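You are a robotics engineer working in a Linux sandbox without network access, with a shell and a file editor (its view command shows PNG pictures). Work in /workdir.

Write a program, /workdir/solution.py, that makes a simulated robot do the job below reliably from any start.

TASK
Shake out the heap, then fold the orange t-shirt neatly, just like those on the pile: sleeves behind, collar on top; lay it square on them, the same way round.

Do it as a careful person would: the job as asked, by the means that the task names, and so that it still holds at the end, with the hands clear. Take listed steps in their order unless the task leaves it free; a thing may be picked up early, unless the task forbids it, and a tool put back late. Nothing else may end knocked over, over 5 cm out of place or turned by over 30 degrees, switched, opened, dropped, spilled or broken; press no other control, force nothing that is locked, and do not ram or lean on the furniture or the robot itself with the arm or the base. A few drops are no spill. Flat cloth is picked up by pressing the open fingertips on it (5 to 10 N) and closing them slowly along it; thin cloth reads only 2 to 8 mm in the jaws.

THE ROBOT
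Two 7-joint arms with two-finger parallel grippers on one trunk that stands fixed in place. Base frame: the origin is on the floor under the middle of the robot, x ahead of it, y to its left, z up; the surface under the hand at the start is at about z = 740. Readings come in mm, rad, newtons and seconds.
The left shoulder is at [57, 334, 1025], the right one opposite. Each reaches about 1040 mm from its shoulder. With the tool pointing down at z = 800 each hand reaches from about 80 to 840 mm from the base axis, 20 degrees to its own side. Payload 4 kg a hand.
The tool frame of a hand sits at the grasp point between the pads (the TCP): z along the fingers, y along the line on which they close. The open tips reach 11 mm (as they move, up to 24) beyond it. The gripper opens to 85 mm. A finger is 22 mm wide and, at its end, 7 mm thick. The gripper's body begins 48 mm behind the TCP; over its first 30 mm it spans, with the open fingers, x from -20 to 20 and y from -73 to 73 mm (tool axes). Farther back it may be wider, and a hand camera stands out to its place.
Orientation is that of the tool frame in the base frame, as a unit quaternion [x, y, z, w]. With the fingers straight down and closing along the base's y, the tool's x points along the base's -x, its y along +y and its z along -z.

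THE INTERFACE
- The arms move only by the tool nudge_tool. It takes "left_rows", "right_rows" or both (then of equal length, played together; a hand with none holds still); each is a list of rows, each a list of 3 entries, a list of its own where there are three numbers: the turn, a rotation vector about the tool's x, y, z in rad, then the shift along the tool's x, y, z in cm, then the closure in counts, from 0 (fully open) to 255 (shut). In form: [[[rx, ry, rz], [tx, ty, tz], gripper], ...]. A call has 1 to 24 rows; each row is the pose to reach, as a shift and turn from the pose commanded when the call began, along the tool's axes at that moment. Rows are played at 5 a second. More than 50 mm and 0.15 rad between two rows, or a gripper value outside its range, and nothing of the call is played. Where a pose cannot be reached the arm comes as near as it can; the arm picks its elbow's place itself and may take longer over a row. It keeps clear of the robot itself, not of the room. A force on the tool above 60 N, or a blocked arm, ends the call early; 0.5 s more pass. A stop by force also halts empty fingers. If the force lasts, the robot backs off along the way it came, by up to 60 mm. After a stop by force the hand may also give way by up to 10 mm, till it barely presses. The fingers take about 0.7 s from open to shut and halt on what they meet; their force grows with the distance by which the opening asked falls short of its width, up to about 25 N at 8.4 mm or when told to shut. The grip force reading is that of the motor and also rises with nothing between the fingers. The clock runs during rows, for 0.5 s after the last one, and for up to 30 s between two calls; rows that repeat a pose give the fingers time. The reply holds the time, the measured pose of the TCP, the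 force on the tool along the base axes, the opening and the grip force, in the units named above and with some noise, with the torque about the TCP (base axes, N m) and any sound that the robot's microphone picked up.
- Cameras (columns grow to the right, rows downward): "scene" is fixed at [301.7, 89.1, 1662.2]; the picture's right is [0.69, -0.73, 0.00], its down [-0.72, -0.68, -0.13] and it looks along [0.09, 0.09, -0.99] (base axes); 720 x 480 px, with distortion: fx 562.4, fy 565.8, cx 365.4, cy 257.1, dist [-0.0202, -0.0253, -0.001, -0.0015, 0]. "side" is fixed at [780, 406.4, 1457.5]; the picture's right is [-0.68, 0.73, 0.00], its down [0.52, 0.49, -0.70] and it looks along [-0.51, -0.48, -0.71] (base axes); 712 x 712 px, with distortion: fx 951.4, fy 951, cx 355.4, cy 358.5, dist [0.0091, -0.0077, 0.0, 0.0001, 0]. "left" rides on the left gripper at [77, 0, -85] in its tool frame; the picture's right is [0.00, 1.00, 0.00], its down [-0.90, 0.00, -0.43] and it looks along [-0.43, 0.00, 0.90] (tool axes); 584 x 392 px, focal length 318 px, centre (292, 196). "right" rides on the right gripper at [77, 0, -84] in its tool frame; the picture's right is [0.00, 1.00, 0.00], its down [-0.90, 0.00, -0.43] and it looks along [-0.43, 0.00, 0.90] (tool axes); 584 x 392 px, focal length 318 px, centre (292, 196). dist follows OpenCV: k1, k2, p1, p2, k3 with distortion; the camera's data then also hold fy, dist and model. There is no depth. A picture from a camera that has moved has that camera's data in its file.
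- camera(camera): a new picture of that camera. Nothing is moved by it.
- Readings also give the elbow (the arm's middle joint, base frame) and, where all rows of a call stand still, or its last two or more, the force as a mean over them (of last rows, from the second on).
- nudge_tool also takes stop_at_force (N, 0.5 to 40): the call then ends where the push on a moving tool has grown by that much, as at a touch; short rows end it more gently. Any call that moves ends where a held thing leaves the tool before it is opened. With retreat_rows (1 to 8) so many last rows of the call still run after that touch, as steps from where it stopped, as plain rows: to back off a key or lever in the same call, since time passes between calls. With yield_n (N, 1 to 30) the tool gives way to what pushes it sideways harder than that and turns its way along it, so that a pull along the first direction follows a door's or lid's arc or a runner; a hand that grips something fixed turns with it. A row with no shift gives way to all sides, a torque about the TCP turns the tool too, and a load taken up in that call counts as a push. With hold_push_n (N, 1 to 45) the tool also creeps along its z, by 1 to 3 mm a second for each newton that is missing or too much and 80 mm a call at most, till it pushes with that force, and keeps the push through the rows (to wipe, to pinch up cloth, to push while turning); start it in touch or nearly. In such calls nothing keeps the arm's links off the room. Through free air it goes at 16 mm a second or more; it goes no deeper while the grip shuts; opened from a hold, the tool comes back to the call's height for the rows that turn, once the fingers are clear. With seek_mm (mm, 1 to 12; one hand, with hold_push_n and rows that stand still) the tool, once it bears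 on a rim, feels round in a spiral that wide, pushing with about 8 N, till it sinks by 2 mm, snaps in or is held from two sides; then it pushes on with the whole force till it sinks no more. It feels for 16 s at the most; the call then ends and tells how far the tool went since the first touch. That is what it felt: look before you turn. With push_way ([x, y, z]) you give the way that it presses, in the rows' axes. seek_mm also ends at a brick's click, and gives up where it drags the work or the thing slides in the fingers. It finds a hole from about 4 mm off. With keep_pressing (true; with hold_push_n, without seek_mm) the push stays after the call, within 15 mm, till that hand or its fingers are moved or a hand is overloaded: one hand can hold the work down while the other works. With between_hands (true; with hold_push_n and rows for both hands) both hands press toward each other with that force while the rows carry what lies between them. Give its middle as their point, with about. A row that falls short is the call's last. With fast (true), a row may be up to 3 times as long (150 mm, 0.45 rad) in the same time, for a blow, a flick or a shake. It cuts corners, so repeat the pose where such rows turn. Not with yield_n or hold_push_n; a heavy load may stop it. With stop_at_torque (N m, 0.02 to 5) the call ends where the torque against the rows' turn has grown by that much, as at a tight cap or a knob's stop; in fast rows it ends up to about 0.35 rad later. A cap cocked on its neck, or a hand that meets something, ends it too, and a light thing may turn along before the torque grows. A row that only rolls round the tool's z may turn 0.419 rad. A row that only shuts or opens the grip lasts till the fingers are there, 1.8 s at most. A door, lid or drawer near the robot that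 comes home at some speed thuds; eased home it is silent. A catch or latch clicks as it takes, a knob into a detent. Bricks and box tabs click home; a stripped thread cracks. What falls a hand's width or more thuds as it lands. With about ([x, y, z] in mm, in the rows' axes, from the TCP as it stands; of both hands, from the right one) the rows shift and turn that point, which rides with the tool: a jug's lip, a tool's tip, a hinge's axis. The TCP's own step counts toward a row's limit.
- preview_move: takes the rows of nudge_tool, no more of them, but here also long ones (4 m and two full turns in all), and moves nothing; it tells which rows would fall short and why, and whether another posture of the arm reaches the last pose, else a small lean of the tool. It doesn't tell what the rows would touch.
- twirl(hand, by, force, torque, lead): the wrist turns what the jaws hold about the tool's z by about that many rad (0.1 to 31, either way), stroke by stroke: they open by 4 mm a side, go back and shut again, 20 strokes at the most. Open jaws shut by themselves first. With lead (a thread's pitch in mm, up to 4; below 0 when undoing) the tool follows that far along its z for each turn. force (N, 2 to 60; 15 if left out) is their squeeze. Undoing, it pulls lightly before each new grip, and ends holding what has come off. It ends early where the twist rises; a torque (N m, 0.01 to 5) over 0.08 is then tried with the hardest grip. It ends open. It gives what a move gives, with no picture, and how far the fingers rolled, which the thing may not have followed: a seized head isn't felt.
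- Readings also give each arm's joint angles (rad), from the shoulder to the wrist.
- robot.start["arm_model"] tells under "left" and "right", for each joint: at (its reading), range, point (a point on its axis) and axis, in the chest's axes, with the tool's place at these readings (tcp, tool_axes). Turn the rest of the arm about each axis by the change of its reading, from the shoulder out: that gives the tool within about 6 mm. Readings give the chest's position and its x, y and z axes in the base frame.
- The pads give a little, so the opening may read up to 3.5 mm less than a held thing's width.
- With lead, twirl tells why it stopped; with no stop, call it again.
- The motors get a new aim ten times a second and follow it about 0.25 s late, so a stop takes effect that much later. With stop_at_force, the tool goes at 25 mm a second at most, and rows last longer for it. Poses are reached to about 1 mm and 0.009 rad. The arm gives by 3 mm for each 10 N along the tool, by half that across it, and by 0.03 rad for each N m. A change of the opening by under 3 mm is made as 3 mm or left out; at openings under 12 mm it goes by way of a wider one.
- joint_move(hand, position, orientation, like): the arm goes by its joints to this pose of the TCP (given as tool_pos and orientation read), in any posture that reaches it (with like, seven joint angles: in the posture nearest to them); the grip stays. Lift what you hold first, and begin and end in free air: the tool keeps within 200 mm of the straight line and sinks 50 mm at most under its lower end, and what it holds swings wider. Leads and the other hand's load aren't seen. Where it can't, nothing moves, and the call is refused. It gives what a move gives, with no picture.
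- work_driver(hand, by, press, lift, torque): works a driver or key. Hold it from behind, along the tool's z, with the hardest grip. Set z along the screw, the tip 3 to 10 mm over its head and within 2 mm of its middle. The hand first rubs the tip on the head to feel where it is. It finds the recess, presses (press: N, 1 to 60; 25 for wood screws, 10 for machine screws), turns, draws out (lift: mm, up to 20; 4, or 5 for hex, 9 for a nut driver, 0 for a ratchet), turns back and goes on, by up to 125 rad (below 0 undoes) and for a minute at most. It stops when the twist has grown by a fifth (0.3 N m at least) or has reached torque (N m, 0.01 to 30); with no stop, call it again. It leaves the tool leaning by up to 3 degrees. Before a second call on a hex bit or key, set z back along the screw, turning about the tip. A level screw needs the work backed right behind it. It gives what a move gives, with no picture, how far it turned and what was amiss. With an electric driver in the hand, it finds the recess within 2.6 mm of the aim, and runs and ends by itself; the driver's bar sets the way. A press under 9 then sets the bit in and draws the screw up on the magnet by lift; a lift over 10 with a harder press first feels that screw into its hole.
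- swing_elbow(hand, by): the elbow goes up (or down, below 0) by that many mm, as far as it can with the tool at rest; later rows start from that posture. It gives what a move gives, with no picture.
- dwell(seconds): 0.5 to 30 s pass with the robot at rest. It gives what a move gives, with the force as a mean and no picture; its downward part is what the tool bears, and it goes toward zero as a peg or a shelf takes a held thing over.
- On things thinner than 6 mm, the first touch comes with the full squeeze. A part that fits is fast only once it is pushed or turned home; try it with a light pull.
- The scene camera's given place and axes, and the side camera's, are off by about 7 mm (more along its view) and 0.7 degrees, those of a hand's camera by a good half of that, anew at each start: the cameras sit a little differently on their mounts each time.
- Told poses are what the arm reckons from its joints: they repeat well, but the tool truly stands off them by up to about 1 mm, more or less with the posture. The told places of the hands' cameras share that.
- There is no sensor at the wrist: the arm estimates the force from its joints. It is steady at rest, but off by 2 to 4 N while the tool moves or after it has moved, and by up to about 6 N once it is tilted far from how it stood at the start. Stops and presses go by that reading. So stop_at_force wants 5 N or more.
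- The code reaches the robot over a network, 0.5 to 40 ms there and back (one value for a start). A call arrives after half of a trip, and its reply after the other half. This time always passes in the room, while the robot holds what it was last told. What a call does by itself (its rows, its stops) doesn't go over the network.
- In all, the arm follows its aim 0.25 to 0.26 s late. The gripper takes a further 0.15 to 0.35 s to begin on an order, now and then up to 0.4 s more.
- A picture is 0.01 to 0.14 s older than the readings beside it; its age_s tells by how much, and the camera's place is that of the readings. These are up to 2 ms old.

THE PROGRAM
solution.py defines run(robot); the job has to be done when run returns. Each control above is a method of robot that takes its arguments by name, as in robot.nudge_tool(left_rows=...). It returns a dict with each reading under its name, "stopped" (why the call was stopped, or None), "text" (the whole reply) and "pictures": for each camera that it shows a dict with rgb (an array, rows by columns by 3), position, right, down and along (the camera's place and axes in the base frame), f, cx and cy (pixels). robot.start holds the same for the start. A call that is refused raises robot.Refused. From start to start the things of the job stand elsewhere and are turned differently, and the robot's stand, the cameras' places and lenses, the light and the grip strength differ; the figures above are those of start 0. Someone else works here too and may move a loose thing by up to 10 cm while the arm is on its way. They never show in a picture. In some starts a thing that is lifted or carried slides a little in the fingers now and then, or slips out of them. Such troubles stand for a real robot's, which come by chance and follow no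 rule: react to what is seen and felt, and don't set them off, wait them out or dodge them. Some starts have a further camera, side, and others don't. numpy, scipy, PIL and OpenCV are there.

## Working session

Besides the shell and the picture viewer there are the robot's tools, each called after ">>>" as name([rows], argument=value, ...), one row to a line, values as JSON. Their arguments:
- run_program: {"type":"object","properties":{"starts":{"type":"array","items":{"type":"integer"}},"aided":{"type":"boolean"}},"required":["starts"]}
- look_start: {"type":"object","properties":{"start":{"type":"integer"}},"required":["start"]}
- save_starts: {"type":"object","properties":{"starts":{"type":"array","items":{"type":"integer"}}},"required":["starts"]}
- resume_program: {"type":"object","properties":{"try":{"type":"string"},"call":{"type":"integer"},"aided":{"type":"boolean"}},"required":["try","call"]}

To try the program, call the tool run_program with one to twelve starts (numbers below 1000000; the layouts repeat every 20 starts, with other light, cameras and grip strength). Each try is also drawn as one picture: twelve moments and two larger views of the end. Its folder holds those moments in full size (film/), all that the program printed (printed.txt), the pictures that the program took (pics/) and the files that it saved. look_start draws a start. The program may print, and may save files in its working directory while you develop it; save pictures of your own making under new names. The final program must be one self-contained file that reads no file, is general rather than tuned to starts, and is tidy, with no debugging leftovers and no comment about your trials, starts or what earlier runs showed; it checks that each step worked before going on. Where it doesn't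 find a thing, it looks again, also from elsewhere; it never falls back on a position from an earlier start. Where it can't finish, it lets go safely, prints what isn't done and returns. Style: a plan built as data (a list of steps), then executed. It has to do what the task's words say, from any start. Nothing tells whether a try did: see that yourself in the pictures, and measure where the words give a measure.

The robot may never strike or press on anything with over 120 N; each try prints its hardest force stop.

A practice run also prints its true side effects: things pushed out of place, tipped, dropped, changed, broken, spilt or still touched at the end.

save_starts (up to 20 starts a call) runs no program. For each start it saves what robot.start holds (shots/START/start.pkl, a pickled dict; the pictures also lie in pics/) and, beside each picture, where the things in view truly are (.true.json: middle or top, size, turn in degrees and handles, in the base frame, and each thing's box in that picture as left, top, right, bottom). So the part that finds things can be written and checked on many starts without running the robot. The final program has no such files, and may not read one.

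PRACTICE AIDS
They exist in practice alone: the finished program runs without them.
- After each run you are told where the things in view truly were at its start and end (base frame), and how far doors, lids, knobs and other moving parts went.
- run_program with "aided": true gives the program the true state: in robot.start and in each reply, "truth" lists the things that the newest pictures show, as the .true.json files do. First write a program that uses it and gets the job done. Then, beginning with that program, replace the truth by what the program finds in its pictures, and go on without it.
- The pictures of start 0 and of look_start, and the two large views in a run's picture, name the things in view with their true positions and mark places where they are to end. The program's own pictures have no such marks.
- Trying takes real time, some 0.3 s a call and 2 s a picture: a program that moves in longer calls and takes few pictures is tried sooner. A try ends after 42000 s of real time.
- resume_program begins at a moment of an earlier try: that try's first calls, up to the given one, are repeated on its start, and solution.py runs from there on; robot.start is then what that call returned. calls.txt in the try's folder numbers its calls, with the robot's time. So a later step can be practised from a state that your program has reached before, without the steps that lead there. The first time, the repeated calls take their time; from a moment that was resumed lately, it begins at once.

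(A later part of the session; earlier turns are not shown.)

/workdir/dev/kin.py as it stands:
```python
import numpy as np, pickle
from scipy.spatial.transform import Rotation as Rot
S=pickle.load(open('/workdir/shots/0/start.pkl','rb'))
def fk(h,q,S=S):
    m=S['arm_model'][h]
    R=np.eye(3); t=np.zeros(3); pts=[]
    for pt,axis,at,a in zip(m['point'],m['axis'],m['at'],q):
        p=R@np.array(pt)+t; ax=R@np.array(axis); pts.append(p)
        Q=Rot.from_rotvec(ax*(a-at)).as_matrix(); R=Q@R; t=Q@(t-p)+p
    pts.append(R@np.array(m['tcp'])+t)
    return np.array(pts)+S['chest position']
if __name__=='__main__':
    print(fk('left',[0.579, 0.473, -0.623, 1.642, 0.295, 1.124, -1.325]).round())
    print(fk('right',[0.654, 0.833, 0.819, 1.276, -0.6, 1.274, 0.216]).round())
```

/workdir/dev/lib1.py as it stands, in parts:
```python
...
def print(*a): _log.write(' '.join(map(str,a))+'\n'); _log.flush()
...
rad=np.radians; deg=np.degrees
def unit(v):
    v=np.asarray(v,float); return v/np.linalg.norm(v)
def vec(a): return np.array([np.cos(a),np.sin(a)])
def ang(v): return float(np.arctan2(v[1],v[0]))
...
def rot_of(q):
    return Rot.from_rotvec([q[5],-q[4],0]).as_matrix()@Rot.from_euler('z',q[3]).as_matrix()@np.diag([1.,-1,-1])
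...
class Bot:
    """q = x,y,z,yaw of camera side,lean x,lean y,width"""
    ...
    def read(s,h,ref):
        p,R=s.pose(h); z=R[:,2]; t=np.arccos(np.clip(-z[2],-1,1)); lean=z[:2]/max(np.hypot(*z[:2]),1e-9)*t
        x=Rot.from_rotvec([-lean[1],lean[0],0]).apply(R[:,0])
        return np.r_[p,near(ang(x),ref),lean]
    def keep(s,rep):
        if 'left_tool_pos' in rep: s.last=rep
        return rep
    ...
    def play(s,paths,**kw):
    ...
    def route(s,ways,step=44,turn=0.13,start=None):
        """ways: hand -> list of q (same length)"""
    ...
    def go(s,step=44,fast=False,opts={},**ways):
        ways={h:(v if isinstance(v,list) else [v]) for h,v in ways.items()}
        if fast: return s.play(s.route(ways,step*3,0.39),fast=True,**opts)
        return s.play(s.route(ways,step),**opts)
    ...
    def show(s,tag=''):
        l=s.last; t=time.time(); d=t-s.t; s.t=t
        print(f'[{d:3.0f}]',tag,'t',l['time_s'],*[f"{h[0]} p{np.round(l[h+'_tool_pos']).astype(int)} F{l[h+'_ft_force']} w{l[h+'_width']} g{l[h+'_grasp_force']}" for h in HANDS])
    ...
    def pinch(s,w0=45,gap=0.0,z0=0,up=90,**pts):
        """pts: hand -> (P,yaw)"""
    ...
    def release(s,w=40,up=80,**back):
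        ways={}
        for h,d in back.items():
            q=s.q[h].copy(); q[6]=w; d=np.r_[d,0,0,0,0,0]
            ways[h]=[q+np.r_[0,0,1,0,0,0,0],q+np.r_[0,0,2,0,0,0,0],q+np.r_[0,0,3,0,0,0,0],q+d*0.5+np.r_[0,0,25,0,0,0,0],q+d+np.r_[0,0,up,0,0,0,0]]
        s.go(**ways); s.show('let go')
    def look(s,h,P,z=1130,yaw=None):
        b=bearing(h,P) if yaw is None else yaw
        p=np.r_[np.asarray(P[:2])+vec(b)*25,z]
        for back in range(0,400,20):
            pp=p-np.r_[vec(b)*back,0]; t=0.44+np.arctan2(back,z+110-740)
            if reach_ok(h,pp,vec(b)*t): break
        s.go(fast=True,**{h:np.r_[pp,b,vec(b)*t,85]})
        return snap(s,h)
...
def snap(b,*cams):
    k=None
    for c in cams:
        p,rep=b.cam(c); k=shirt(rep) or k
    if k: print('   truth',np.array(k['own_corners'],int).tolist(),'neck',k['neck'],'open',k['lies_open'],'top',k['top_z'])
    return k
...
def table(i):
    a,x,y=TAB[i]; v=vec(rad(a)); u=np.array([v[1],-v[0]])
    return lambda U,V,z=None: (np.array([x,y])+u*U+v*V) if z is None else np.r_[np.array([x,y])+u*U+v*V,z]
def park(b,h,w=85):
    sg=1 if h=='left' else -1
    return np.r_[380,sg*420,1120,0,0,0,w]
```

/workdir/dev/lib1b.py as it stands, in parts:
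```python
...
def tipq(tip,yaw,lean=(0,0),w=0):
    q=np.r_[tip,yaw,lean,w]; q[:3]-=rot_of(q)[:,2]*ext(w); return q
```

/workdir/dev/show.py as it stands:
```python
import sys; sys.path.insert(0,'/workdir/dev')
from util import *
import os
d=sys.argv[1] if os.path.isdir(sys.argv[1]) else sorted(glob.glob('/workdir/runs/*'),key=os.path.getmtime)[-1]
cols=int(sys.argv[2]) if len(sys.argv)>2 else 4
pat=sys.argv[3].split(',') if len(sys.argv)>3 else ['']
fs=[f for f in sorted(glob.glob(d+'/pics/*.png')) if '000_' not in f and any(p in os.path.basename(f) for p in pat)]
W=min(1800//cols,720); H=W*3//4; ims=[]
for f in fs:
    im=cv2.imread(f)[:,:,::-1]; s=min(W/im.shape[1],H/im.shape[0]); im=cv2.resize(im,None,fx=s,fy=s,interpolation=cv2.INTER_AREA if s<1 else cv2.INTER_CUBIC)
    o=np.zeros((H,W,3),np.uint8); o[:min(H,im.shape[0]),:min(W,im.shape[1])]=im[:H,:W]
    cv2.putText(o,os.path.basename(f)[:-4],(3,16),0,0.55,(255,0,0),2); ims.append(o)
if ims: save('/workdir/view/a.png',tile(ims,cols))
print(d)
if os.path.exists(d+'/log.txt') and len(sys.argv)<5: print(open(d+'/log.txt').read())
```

View /workdir/view/a.png

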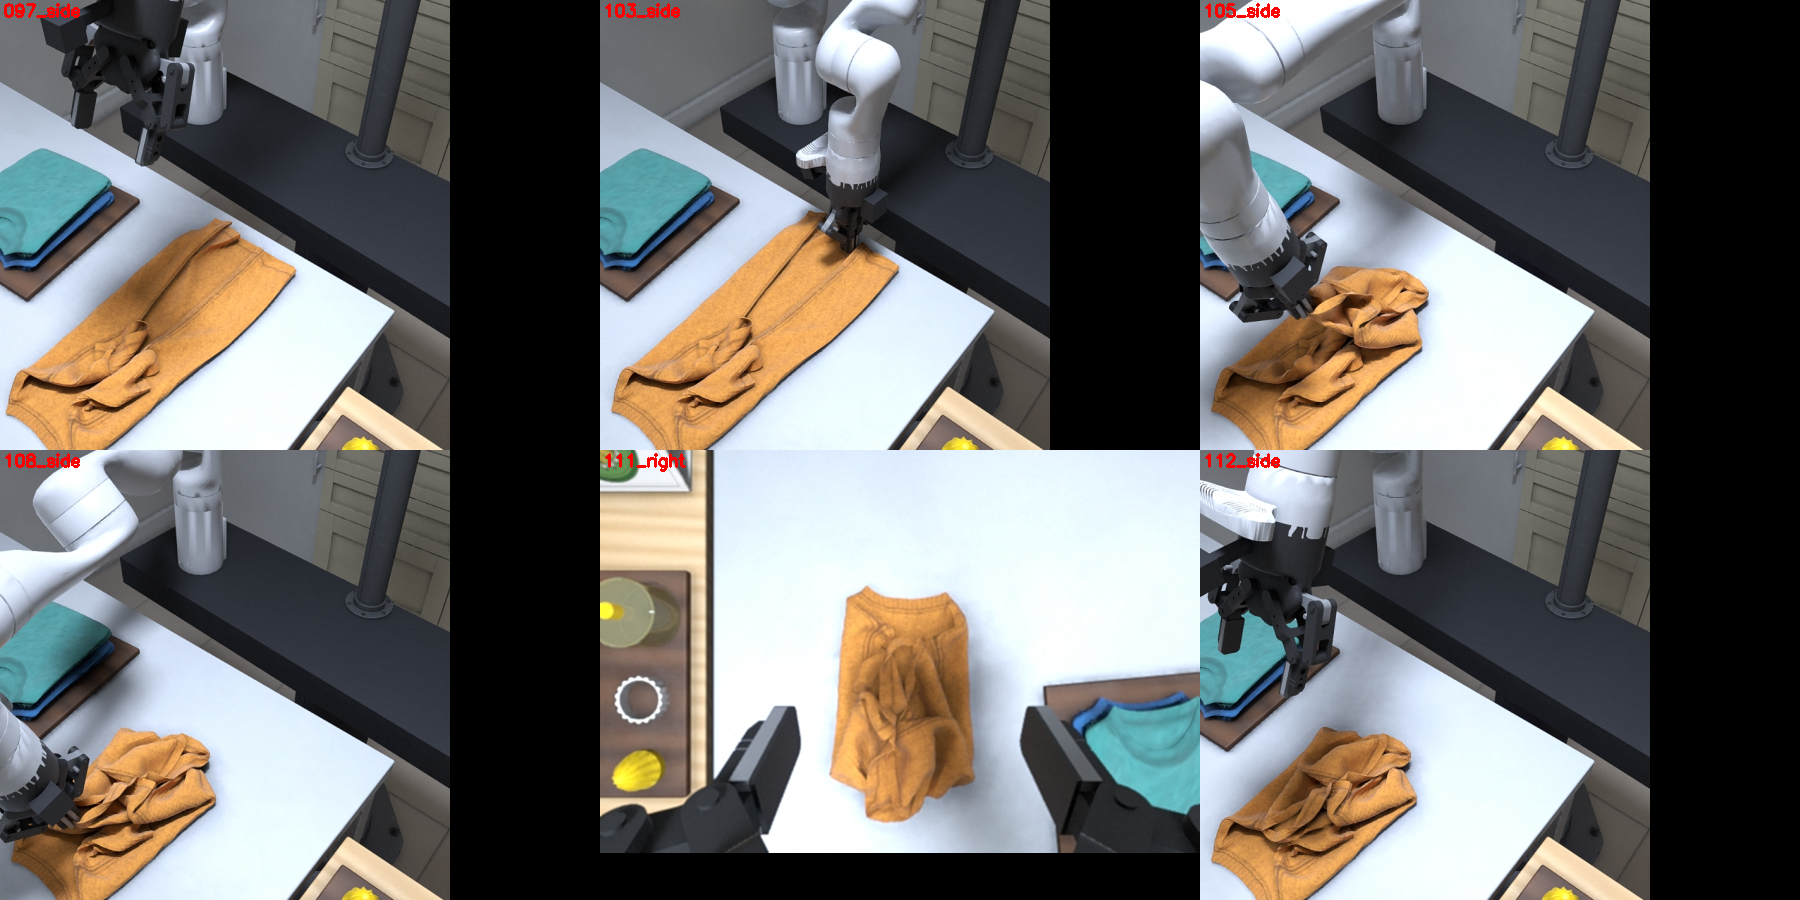

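```bash
cd /workdir; cat > /tmp/k.py <<'EOF'
import sys; sys.path.insert(0,'/workdir/dev')
from kin import *
np.set_printoptions(precision=3,suppress=True)
for i in (0,5):
  S=pickle.load(open(f'/workdir/shots/{i}/start.pkl','rb'))
  print(S['chest position'],S['chest axes'])
  for h in ('left','right'):
    m=S['arm_model'][h]
    R=np.eye(3); t=np.zeros(3); pts=[]; axs=[]
    for pt,axis,at in zip(m['point'],m['axis'],m['at']):
        p=R@np.array(pt)+t; ax=R@np.array(axis); pts.append(p); axs.append(ax)
        Q=Rot.from_rotvec(ax*(0-at)).as_matrix(); R=Q@R; t=Q@(t-p)+p
    print(h); print(np.c_[pts,axs]); print(R@np.array(m['tcp'])+t); print(R@np.array(m['tool_axes']).T); print(m['range'])
EOF
python /tmp/k.py
```

```text
[-0.2, 0.0, 1024.9] [[1.0, 0.0003, 0.0], [-0.0003, 1.0, 0.0], [0.0, 0.0, 1.0]]
left
[[  60.     330.    -128.4      0.       0.      -1.   ]
 [  60.011  335.341   -0.       0.       1.       0.   ]
 [  60.007  341.782  210.42     0.      -0.       1.   ]
 [  60.05   335.41   420.738   -0.       1.       0.   ]
 [  60.051  329.024  629.135   -0.      -0.       1.   ]
 [  59.992  328.895  735.071    0.       1.       0.   ]
 [  59.934  328.676  902.571   -0.      -0.       1.   ]]
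[  59.924  328.649 1044.571]
[[-1.  0. -0.]
 [-0. -1. -0.]
 [-0. -0.  1.]]
[[-3.05433, 3.05433], [-2.19911, 2.19911], [-3.05433, 3.05433], [0.03491, 2.53073], [-3.05433, 3.05433], [-2.04204, 2.04204], [-3.05433, 3.05433]]
right
[[  60.    -330.    -128.4      0.       0.       1.   ]
 [  59.975 -335.385    0.      -0.       1.       0.   ]
 [  60.072 -341.726  210.41    -0.      -0.      -1.   ]
 [  60.036 -335.424  420.759   -0.       1.      -0.   ]
 [  60.095 -328.996  629.142   -0.      -0.      -1.   ]
 [  60.024 -328.805  735.045   -0.       1.      -0.   ]
 [  59.979 -328.605  902.545   -0.      -0.      -1.   ]]
[  59.988 -328.565 1044.545]
[[-1.  0.  0.]
 [-0. -1.  0.]
 [ 0.  0.  1.]]
[[-3.05433, 3.05433], [-2.19911, 2.19911], [-3.05433, 3.05433], [0.03491, 2.53073], [-3.05433, 3.05433], [-2.04204, 2.04204], [-3.05433, 3.05433]]
[-0.0, -0.2, 1024.7] [[1.0, 0.0, 0.0], [0.0, 1.0, 0.0], [0.0, 0.0, 1.0]]
left
[[  60.     330.    -128.4      0.       0.      -1.   ]
 [  59.974  335.36     0.       0.       1.       0.   ]
 [  60.027  341.752  210.419    0.       0.       1.   ]
 [  60.064  335.441  420.766    0.       1.      -0.   ]
 [  60.095  329.011  629.203    0.       0.       1.   ]
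 [  60.114  328.865  735.09    -0.       1.      -0.   ]
 [  60.082  328.663  902.491    0.       0.       1.   ]]
[  60.14   328.634 1044.591]
[[-1.  0.  0.]
 [-0. -1.  0.]
 [ 0.  0.  1.]]
[[-3.05433, 3.05433], [-2.19911, 2.19911], [-3.05433, 3.05433], [0.03491, 2.53073], [-3.05433, 3.05433], [-2.04204, 2.04204], [-3.05433, 3.05433]]
right
[[  60.    -330.    -128.4      0.       0.       1.   ]
 [  60.041 -335.371    0.      -0.       1.       0.   ]
 [  59.965 -341.696  210.398    0.       0.      -1.   ]
 [  60.044 -335.352  420.775   -0.       1.       0.   ]
 [  60.088 -328.938  629.196    0.       0.      -1.   ]
 [  59.992 -328.738  735.123   -0.       1.       0.   ]
 [  60.036 -328.612  902.623    0.       0.      -1.   ]]
[  60.086 -328.627 1044.624]
[[-1.  0. -0.]
 [-0. -1. -0.]
 [-0. -0.  1.]]
[[-3.05433, 3.05433], [-2.19911, 2.19911], [-3.05433, 3.05433], [0.03491, 2.53073], [-3.05433, 3.05433], [-2.04204, 2.04204], [-3.05433, 3.05433]]
```

```bash
cd /workdir; cat >> dev/lib1b.py <<'EOF'
def ik(h,q,swivel=0.5):
    sg=1 if h=='left' else -1; R=rot_of(q); S=np.array([60.,sg*330,1025]); W=q[:3]-309.4*R[:,2]
    d=np.linalg.norm(W-S); e=(W-S)/d
    up=unit(np.array([0,0,1.])-e*e[2]); out=np.cross(up,e)*sg
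    c=np.clip((420.8**2+d*d-314.3**2)/(2*420.8*d),-1,1)
    e1=e*c+np.sqrt(1-c*c)*(up*np.cos(swivel)+out*np.sin(swivel)); E=S+420.8*e1
    a1=ang(e1); q2=np.arccos(e1[2]); R2=Rot.from_euler('ZY',[a1,q2]).as_matrix()
    f=R2.T@unit(W-E); a3=ang(f); q4=np.arccos(f[2]); R4=R2@Rot.from_euler('ZY',[a3,q4]).as_matrix()
    a5,q6,a7=Rot.from_matrix(R4.T@R@np.diag([-1.,-1,1])).as_euler('ZYZ')
    return np.array([-sg*a1,q2,sg*a3,q4,sg*a5,q6,sg*a7]),E,W
def jump(b,h,q,swivel=0.5):
    j,E,W=ik(h,q,swivel)
    b.keep(b.r.joint_move(hand=h,position=q[:3].tolist(),orientation=Rot.from_matrix(rot_of(q)).as_quat().tolist(),like=j.tolist()))
    b.q[h]=np.r_[b.read(h,q[3]),b.q[h][6]]
    print('   jump',h,j.round(2),b.last[h+'_joint angles'],E.round(),b.last[h+'_elbow'],b.last['time_s'])
def pinch2(b,pts,w0=40,gap=0.0,z=740):
    """pts: hand -> (P,yaw,lean)"""
    def pp(h,w,g):
        P,yaw,lean=pts[h]; return tipq(np.r_[P,z+g+10*np.sin(np.hypot(*lean))],yaw,lean,w)
    for h in pts: jump(b,h,pp(h,w0,110))
    paths=b.route({h:[pp(h,w0,30)] for h in pts})
    for h in pts: paths[h]+=[pp(h,w0,30),pp(h,w0,14),pp(h,w0,3),pp(h,w0,gap)]
    b.play(paths); b.show('pressed')
    b.play({h:[pp(h,0,gap+1.5),pp(h,0,gap+1.8),pp(h,0,gap+2.1)] for h in pts}); b.show('pinched')
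EOF
cat > dev/e10.py <<'EOF'
def run(robot):
    b=Bot(robot); T=table(0); k=snap(b,'right')
    N=np.array(k['neck'][:2]); a=np.array([1.,0]); s=np.array([0,1.])
    b.go(fast=True,right=b.at('right',np.r_[520,-200,1050]))
    pts={'left':(N-a*16+s*62,rad(90),-s*0.3),'right':(N-a*20-s*62,rad(-90),s*0.3)}
    pinch2(b,pts,w0=40); snap(b,'side','left','right')
    D=N[0]-16-272; ways={h:[] for h in pts}
    for h,(P,yaw,lean) in pts.items():
        for t in np.linspace(0,1,11)[1:]:
            f=0.25*(1-np.cos(np.pi*t))+0.5*t
            ways[h].append(tipq(np.r_[P-a*D*f,745+14*t+0.8*D/2*np.sin(np.pi*t)],yaw,lean+a*0.5*t))
    b.go(**{h:w[:6] for h,w in ways.items()}); snap(b,'side')
    b.go(**{h:w[6:] for h,w in ways.items()}); b.show('folded'); snap(b,'side')
    b.release(w=22,up=70,left=-a*40,right=-a*40)
    b.go(fast=True,left=park(b,'left'))
    b.look('right',T(220,150),yaw=rad(3),z=1050); snap(b,'side'); b.show('half')
EOF
cat dev/lib1.py dev/lib1b.py dev/e10.py > solution.py; cd /tmp; python - <<'EOF'
import sys; sys.path.insert(0,'/workdir/dev')
exec(open('/workdir/solution.py').read())
from kin import fk
import builtins
for h,q in (('left',np.r_[600,60,780,1.57,0,-0.3,0]),('right',np.r_[600,-60,780,-1.57,0,0.3,0])):
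    j,E,W=ik(h,q); builtins.print(j.round(2),E.round(),W.round()); builtins.print(fk(h,j).round()[[3,5,7]])
EOF
```

```text
[ 0.    0.99 -0.61  1.38  0.31  0.78 -2.12] [ 412.  328. 1255.] [ 600.  151. 1076.]
[[ 410.  335. 1258.]
 [ 596.  153. 1082.]
 [ 596.   61.  786.]]
[ 0.    0.99 -0.61  1.38  0.31  0.78 -2.12] [ 412. -328. 1255.] [ 600. -151. 1076.]
[[ 410. -335. 1258.]
 [ 596. -153. 1082.]
 [ 596.  -61.  786.]]
```

>>> resume_program(try="008_start0", call=75, aided=true)

```text
start 0: the program ran to its end; ended at 131 s after 18 calls; force stops 0; side effects: none; picture: runs/011_start0/film.png
truly, at the start (base frame, mm): small orange t-shirt middle [448.0, 87.0, 772.0], its own corners (two of the hem, then the upper outer ends) [[527.0, 85.0, 741.0], [454.0, 83.0, 741.0], [408.0, 190.0, 741.0], [496.0, 6.0, 741.0]], the middle of its top edge [366.0, 118.0, 745.0], 20% lying open; squeezer cover middle [641.0, 326.0, 785.0], turned -87.0 degrees; pip ring middle [538.0, 324.0, 759.0], turned -87.0 degrees; squeezer cone middle [451.0, 319.0, 773.0], turned -87.0 degrees; squeezer beaker middle [490.0, 425.0, 787.0], turned -87.0 degrees; squeezer board middle [553.0, 381.0, 746.0], turned -87.0 degrees; squeezer strainer middle [615.0, 438.0, 765.0], turned -87.0 degrees; folded teal t-shirt middle [461.0, -328.0, 783.0], turned -82.0 degrees; folded blue t-shirt middle [472.0, -320.0, 762.0], turned -85.0 degrees; linen board middle [465.0, -322.0, 746.0], turned -84.0 degrees; citrus squeezer leaflet middle [890.0, 505.0, 873.0], turned -87.0 degrees
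truly, at the end (base frame, mm): small orange t-shirt middle [374.0, -3.0, 754.0], its own corners (two of the hem, then the upper outer ends) [[275.0, -85.0, 753.0], [286.0, 17.0, 753.0], [364.0, 55.0, 754.0], [374.0, -23.0, 753.0]], the middle of its top edge [263.0, 6.0, 742.0], 28% lying open; squeezer beaker middle [490.0, 425.0, 787.0], turned -87.0 degrees; squeezer cone middle [451.0, 319.0, 773.0], turned -87.0 degrees; pip ring middle [538.0, 324.0, 759.0], turned -87.0 degrees; folded teal t-shirt middle [465.0, -317.0, 783.0], turned -80.0 degrees; squeezer board middle [553.0, 381.0, 746.0], turned -87.0 degrees; folded blue t-shirt middle [476.0, -307.0, 762.0], turned -83.0 degrees; squeezer strainer middle [615.0, 438.0, 765.0], turned -87.0 degrees; linen board middle [470.0, -311.0, 746.0], turned -82.0 degrees; squeezer cover middle [641.0, 326.0, 785.0], turned -87.0 degrees
```

```bash
cd /workdir; python dev/show.py last 3
```

```text
/workdir/runs/011_start0
   truth [[262, -58, 758], [274, 19, 756], [571, 43, 756], [559, -19, 753]] neck [692.0, 3.0, 742.0] open 0.51 top 776.0
   jump left [ 0.04  1.   -0.59  0.96  0.22  1.17 -2.01] [0.052, 1.011, -0.559, 0.941, 0.201, 1.164, -1.99] [ 414.  316. 1252.] [413.9, 318.0, 1251.0] 100.5
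   jump right [ 0.05  1.   -0.59  0.97  0.23  1.16 -2.02] [0.054, 1.009, -0.574, 0.956, 0.215, 1.15, -2.007] [ 413. -314. 1254.] [413.9, -317.1, 1252.0] 107.5
[ 24] pressed t 109.2 l p[677  71 767] F[0.2, 0.5, 4.7] w40.0 g0.2 r p[672 -66 767] F[-0.6, 1.1, 5.7] w40.5 g0.6
[ 14] pinched t 110.3 l p[676  71 769] F[-1.0, 1.0, 7.0] w4.0 g24.3 r p[672 -66 769] F[0.1, -0.6, 4.8] w3.3 g25.5
   truth [[275, -85, 755], [285, 18, 757], [585, 43, 756], [579, -24, 754]] neck [690.0, 1.0, 748.0] open 0.5 top 775.0
   truth [[275, -86, 755], [285, 18, 757], [389, 61, 783], [394, -21, 774]] neck [430.0, 5.0, 907.0] open 0.29 top 918.0
   short left 106 [58.57 -0.52 88.5  -0.   -0.1  -0.    0.  ] [1.288, 0.267, 0.506, 2.529, 0.33, -0.126, -2.735]
   short right 92 [50.17  1.22 77.7  -0.   -0.08 -0.    0.  ] [0.284, 0.452, -0.878, 2.529, -1.223, -0.578, -1.288]
[ 95] folded t 119.6 l p[319  71 868] F[0.3, 0.3, 0.9] w4.0 g24.2 r p[307 -65 857] F[0.6, 1.5, 0.0] w2.9 g24.4
   truth [[275, -86, 756], [285, 19, 757], [363, 55, 753], [375, -22, 754]] neck [334.0, 5.0, 847.0] open 0.26 top 860.0
[ 17] let go t 123.0 l p[280  72 938] F[0.5, -0.7, 2.5] w22.0 g0.0 r p[267 -65 926] F[0.2, 1.9, -1.4] w21.6 g0.1
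   truth [[275, -85, 753], [286, 17, 753], [364, 55, 754], [374, -23, 753]] neck [263.0, 6.0, 742.0] open 0.28 top 782.0
   truth [[275, -85, 753], [286, 17, 753], [364, 55, 754], [374, -23, 753]] neck [263.0, 6.0, 742.0] open 0.28 top 782.0
[  8] half t 130.8 l p[ 380  418 1120] F[0.0, 0.8, 0.7] w84.7 g0.0 r p[ 433   -6 1050] F[-1.8, 0.0, 0.9] w85.1 g0.1
```

View /workdir/view/a.png

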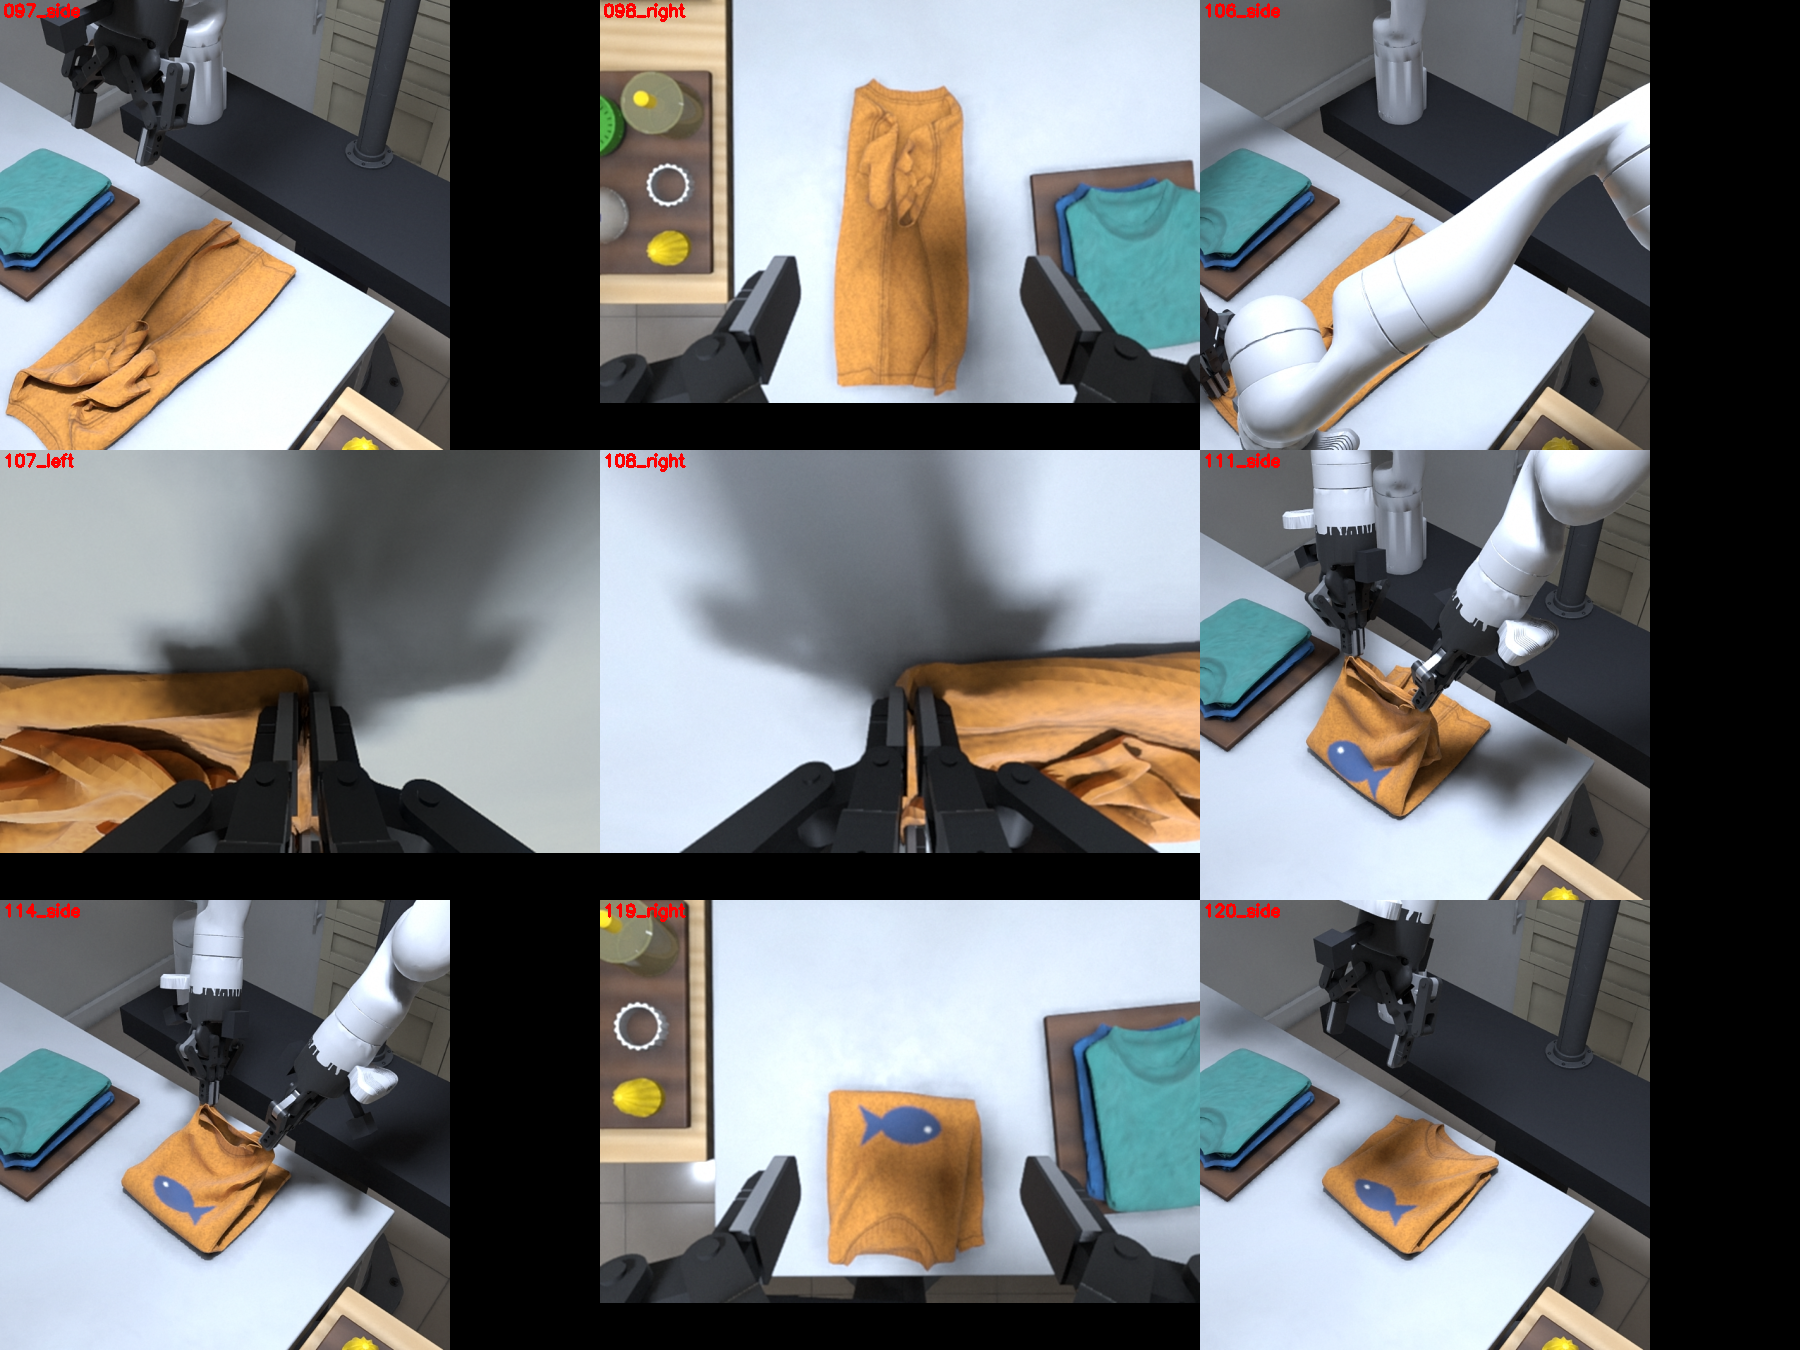

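```bash
cd /workdir; tail -2 runs/011_start0/calls.txt; cat > dev/e11.py <<'EOF'
def run(robot):
    b=Bot(robot); T=table(0); h='right'
    C=np.array([372.,0]); y0=rad(90); w=85
    b.go(fast=True,right=tipq(np.r_[C,830],y0,w=w))
    b.go(right=[tipq(np.r_[C,z],y0,w=w) for z in (790,760,750,744)]); b.show('pressed'); snap(b,'side')
    D=np.array([520.,-10])
    b.go(right=tipq(np.r_[(C+D)/2,744],y0-rad(85),w=w)); b.show('half'); snap(b,'side')
    b.go(right=tipq(np.r_[D,744],y0-rad(170),w=w)); b.show('turned'); snap(b,'side')
    b.go(right=tipq(np.r_[D,830],y0-rad(170),w=w))
    b.look('right',D,yaw=rad(3),z=1050); snap(b,'side'); b.show('end')
EOF
cat dev/lib1.py dev/lib1b.py dev/e11.py > solution.py
```

```text
92 130.8 s camera
93 130.9 s camera
```

>>> resume_program(try="011_start0", call=93, aided=true)

```text
start 0: the program ran to its end; ended at 143 s after 11 calls; force stops 0; side effects: none; picture: runs/012_start0/film.png
truly, at the start (base frame, mm): small orange t-shirt middle [448.0, 87.0, 772.0], its own corners (two of the hem, then the upper outer ends) [[527.0, 85.0, 741.0], [454.0, 83.0, 741.0], [408.0, 190.0, 741.0], [496.0, 6.0, 741.0]], the middle of its top edge [366.0, 118.0, 745.0], 20% lying open; squeezer cover middle [641.0, 326.0, 785.0], turned -87.0 degrees; pip ring middle [538.0, 324.0, 759.0], turned -87.0 degrees; squeezer cone middle [451.0, 319.0, 773.0], turned -87.0 degrees; squeezer beaker middle [490.0, 425.0, 787.0], turned -87.0 degrees; squeezer board middle [553.0, 381.0, 746.0], turned -87.0 degrees; squeezer strainer middle [615.0, 438.0, 765.0], turned -87.0 degrees; folded teal t-shirt middle [461.0, -328.0, 783.0], turned -82.0 degrees; folded blue t-shirt middle [472.0, -320.0, 762.0],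 turned -85.0 degrees; linen board middle [465.0, -322.0, 746.0], turned -84.0 degrees; citrus squeezer leaflet middle [890.0, 505.0, 873.0], turned -87.0 degrees
truly, at the end (base frame, mm): small orange t-shirt middle [518.0, -8.0, 753.0], its own corners (two of the hem, then the upper outer ends) [[593.0, 96.0, 754.0], [607.0, -6.0, 752.0], [540.0, -63.0, 755.0], [511.0, 11.0, 753.0]], the middle of its top edge [627.0, 8.0, 742.0], 28% lying open; squeezer beaker middle [490.0, 425.0, 787.0], turned -87.0 degrees; squeezer cone middle [451.0, 319.0, 773.0], turned -87.0 degrees; pip ring middle [538.0, 324.0, 759.0], turned -87.0 degrees; squeezer board middle [553.0, 381.0, 746.0], turned -87.0 degrees; folded teal t-shirt middle [465.0, -317.0, 783.0], turned -80.0 degrees; folded blue t-shirt middle [476.0, -307.0, 762.0], turned -83.0 degrees; squeezer strainer middle [615.0, 438.0, 765.0], turned -87.0 degrees; squeezer cover middle [641.0, 326.0, 785.0], turned -87.0 degrees; linen board middle [470.0, -311.0, 746.0], turned -82.0 degrees
```

```bash
cd /workdir; python dev/show.py last 3
```

```text
/workdir/runs/012_start0
[ 10] pressed t 134.3 l p[ 380  418 1120] F[-0.2, 0.3, 0.8] w84.7 g0.0 r p[373   0 758] F[-0.1, 0.0, 7.6] w85.6 g0.0
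   truth [[275, -85, 753], [287, 16, 751], [364, 54, 754], [374, -22, 751]] neck [262.0, 6.0, 742.0] open 0.28 top 780.0
[ 35] half t 137.3 l p[ 380  418 1120] F[-0.2, 0.2, 0.8] w84.7 g0.2 r p[445  -3 756] F[-2.9, 1.1, 11.4] w87.1 g2.1
   truth [[346, 83, 754], [449, 84, 750], [498, 14, 754], [422, -6, 752]] neck [439.0, 105.0, 742.0] open 0.28 top 781.0
[ 38] turned t 140.2 l p[ 380  418 1120] F[-0.1, 0.1, 0.4] w84.7 g0.0 r p[520 -10 755] F[-3.8, -0.9, 11.1] w88.0 g3.1
   truth [[593, 95, 754], [605, -6, 751], [539, -62, 755], [511, 12, 753]] neck [627.0, 6.0, 749.0] open 0.28 top 781.0
   stopped stopped in row 2 (right hand): the held thing left the tool; the commanded pose is now the measured one
   truth [[593, 96, 754], [607, -6, 752], [540, -63, 755], [511, 11, 753]] neck [627.0, 8.0, 742.0] open 0.28 top 780.0
   truth [[593, 96, 754], [607, -6, 752], [540, -63, 755], [511, 11, 753]] neck [627.0, 8.0, 742.0] open 0.28 top 780.0
[ 12] end t 143.1 l p[ 380  418 1120] F[0.4, 0.1, 0.4] w84.7 g0.1 r p[ 545   -8 1050] F[0.2, 1.3, -0.6] w85.1 g0.1
```

View /workdir/view/a.png

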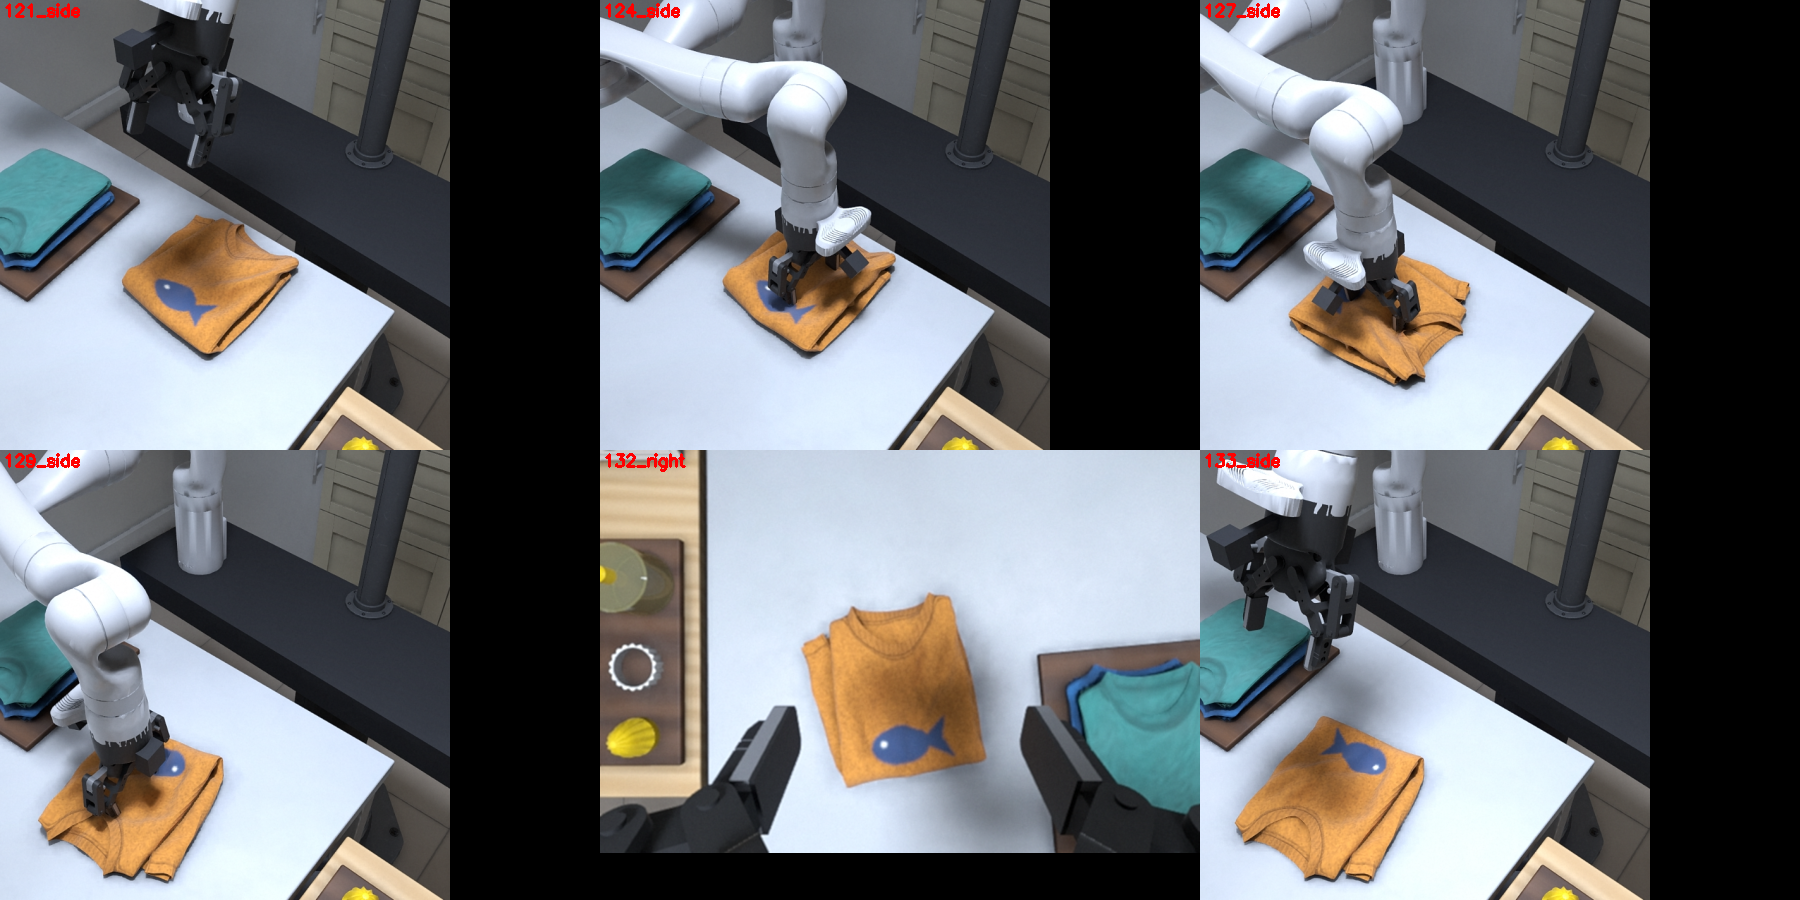

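```bash
cd /workdir; tail -2 runs/012_start0/calls.txt; cat > dev/e12.py <<'EOF'
def run(robot):
    b=Bot(robot); T=table(0); h='right'
    C=np.array([518.,-8]); y0=rad(10); w=80; a=vec(y0); ln=a*0.3
    PC=np.array([465.,-317]); D=PC+a*290
    q=lambda P,z: tipq(np.r_[P,z+3],y0,ln,w=w)
    b.go(fast=True,right=q(C,830))
    b.go(right=[q(C,z) for z in (790,760,750,744)]); b.show('pressed')
    b.go(right=[q(P,744) for P in ((670,-30),(750,-150),D)]); b.show('slid')
    b.go(right=[q(D,760)]); b.go(right=[q(D,850)])
    b.look('right',PC+a*180,yaw=y0,z=1100); b.show('behind')
    F=D-a*108; y=y0-np.pi/2
    b.go(fast=True,right=tipq(np.r_[F,900],y,w=44))
    b.pinch(w0=44,gap=1.0,right=(F+a*8,y)); snap(b,'right')
    E=PC-a*110
    b.go(right=[tipq(np.r_[F-a*5,800],y),tipq(np.r_[F-a*40,835],y)]); snap(b,'left','right','scene')
    b.go(right=[tipq(np.r_[PC,830],y)]); snap(b,'side','scene')
    b.go(right=[tipq(np.r_[E+a*30,815],y),tipq(np.r_[E,802],y)]); b.show('on'); snap(b,'side')
    b.release(w=30,right=-a*20)
    b.look('right',PC,yaw=y0,z=1100); snap(b,'side'); b.show('end')
EOF
cat dev/lib1.py dev/lib1b.py dev/e12.py > solution.py
```

```text
103 143.2 s camera
104 143.2 s camera
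```

>>> resume_program(try="012_start0", call=104, aided=true)

```text
start 0: the program ran to its end; ended at 167 s after 25 calls; force stops 0; side effects: none; picture: runs/013_start0/film.png
truly, at the start (base frame, mm): small orange t-shirt middle [448.0, 87.0, 772.0], its own corners (two of the hem, then the upper outer ends) [[527.0, 85.0, 741.0], [454.0, 83.0, 741.0], [408.0, 190.0, 741.0], [496.0, 6.0, 741.0]], the middle of its top edge [366.0, 118.0, 745.0], 20% lying open; squeezer cover middle [641.0, 326.0, 785.0], turned -87.0 degrees; pip ring middle [538.0, 324.0, 759.0], turned -87.0 degrees; squeezer cone middle [451.0, 319.0, 773.0], turned -87.0 degrees; squeezer beaker middle [490.0, 425.0, 787.0], turned -87.0 degrees; squeezer board middle [553.0, 381.0, 746.0], turned -87.0 degrees; squeezer strainer middle [615.0, 438.0, 765.0], turned -87.0 degrees; folded teal t-shirt middle [461.0, -328.0, 783.0], turned -82.0 degrees; folded blue t-shirt middle [472.0, -320.0, 762.0], turned -85.0 degrees; linen board middle [465.0, -322.0, 746.0], turned -84.0 degrees; citrus squeezer leaflet middle [890.0, 505.0, 873.0], turned -87.0 degrees
truly, at the end (base frame, mm): small orange t-shirt middle [443.0, -324.0, 798.0], its own corners (two of the hem, then the upper outer ends) [[527.0, -232.0, 759.0], [527.0, -323.0, 764.0], [465.0, -378.0, 808.0], [437.0, -305.0, 805.0]], the middle of its top edge [536.0, -324.0, 757.0], 25% lying open; folded teal t-shirt middle [355.0, -344.0, 783.0], turned -76.0 degrees; linen board middle [470.0, -311.0, 746.0], turned -82.0 degrees; folded blue t-shirt middle [388.0, -325.0, 756.0], turned -78.0 degrees; squeezer beaker middle [490.0, 425.0, 787.0], turned -87.0 degrees; squeezer cone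 middle [451.0, 319.0, 773.0], turned -87.0 degrees; pip ring middle [538.0, 324.0, 759.0], turned -87.0 degrees; squeezer board middle [553.0, 381.0, 746.0], turned -87.0 degrees; squeezer strainer middle [615.0, 438.0, 765.0], turned -87.0 degrees; squeezer cover middle [641.0, 326.0, 785.0], turned -87.0 degrees
```

```bash
cd /workdir; python dev/show.py last 3 side,right,scene
```

```text
/workdir/runs/013_start0
[ 10] pressed t 146.0 l p[ 380  418 1120] F[-1.0, 0.3, 1.7] w84.7 g0.0 r p[515  -9 763] F[-0.6, -0.6, 7.9] w82.1 g3.8
[ 30] slid t 148.8 l p[ 380  418 1120] F[-1.3, 0.5, 1.8] w84.7 g0.1 r p[ 747 -265  759] F[-0.5, 3.9, 12.5] w84.0 g4.2
   short right 8 [-1.61 -2.33 -7.88 -0.01 -0.01 -0.01  0.  ] [-0.414, 1.536, -1.595, 1.216, -1.417, -1.375, 2.491]
   short right 23 [ -1.01   0.37 -22.48   0.     0.    -0.     0.  ] [-0.398, 1.433, -1.663, 1.18, -1.487, -1.466, 2.525]
   stopped stopped in row 3 (right hand): the held thing left the tool; the commanded pose is now the measured one
   truth [[821, -158, 754], [837, -263, 752], [770, -321, 753], [741, -248, 749]] neck [857.0, -248.0, 742.0] open 0.29 top 778.0
[ 17] behind t 152.2 l p[ 380  418 1120] F[-0.1, 0.8, 1.3] w84.7 g0.1 r p[ 667 -281 1100] F[1.1, 1.1, -0.4] w85.1 g0.1
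[ 10] pressed t 157.0 l p[ 380  418 1120] F[1.0, 0.3, -0.4] w84.7 g0.1 r p[ 654 -283  766] F[-1.6, -0.5, 7.2] w44.4 g0.6
[ 12] pinched t 158.1 l p[ 380  418 1120] F[1.0, 0.4, -0.5] w84.7 g0.0 r p[ 653 -285  768] F[-1.4, 0.3, 6.4] w4.0 g24.3
   truth [[810, -164, 754], [823, -269, 752], [755, -325, 753], [727, -252, 750]] neck [843.0, -256.0, 742.0] open 0.28 top 780.0
   truth [[730, -190, 754], [736, -297, 752], [663, -343, 760], [647, -271, 761]] neck [759.0, -284.0, 742.0] open 0.23 top 849.0
   truth [[624, -212, 748], [626, -312, 753], [566, -365, 799], [543, -290, 806]] neck [635.0, -310.0, 743.0] open 0.24 top 848.0
[ 57] on t 162.8 l p[ 380  418 1120] F[0.6, 0.4, -1.2] w84.7 g0.0 r p[ 356 -336  827] F[0.4, 1.6, 2.2] w4.0 g24.7
   truth [[528, -232, 760], [527, -323, 764], [464, -378, 808], [437, -306, 804]] neck [534.0, -325.0, 758.0] open 0.25 top 831.0
[ 15] let go t 164.5 l p[ 380  418 1120] F[0.5, 0.2, -1.1] w84.7 g0.1 r p[ 338 -339  906] F[-0.5, -0.5, -0.9] w29.9 g0.1
   truth [[527, -232, 759], [527, -323, 764], [465, -378, 808], [437, -305, 805]] neck [536.0, -324.0, 757.0] open 0.25 top 832.0
   truth [[527, -232, 759], [527, -323, 764], [465, -378, 808], [437, -305, 805]] neck [536.0, -324.0, 757.0] open 0.25 top 832.0
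[  3] end t 167.1 l p[ 380  418 1120] F[0.8, 1.2, -0.7] w84.7 g0.2 r p[ 491 -313 1100] F[-0.5, 1.5, 0.6] w85.1 g0.2
```

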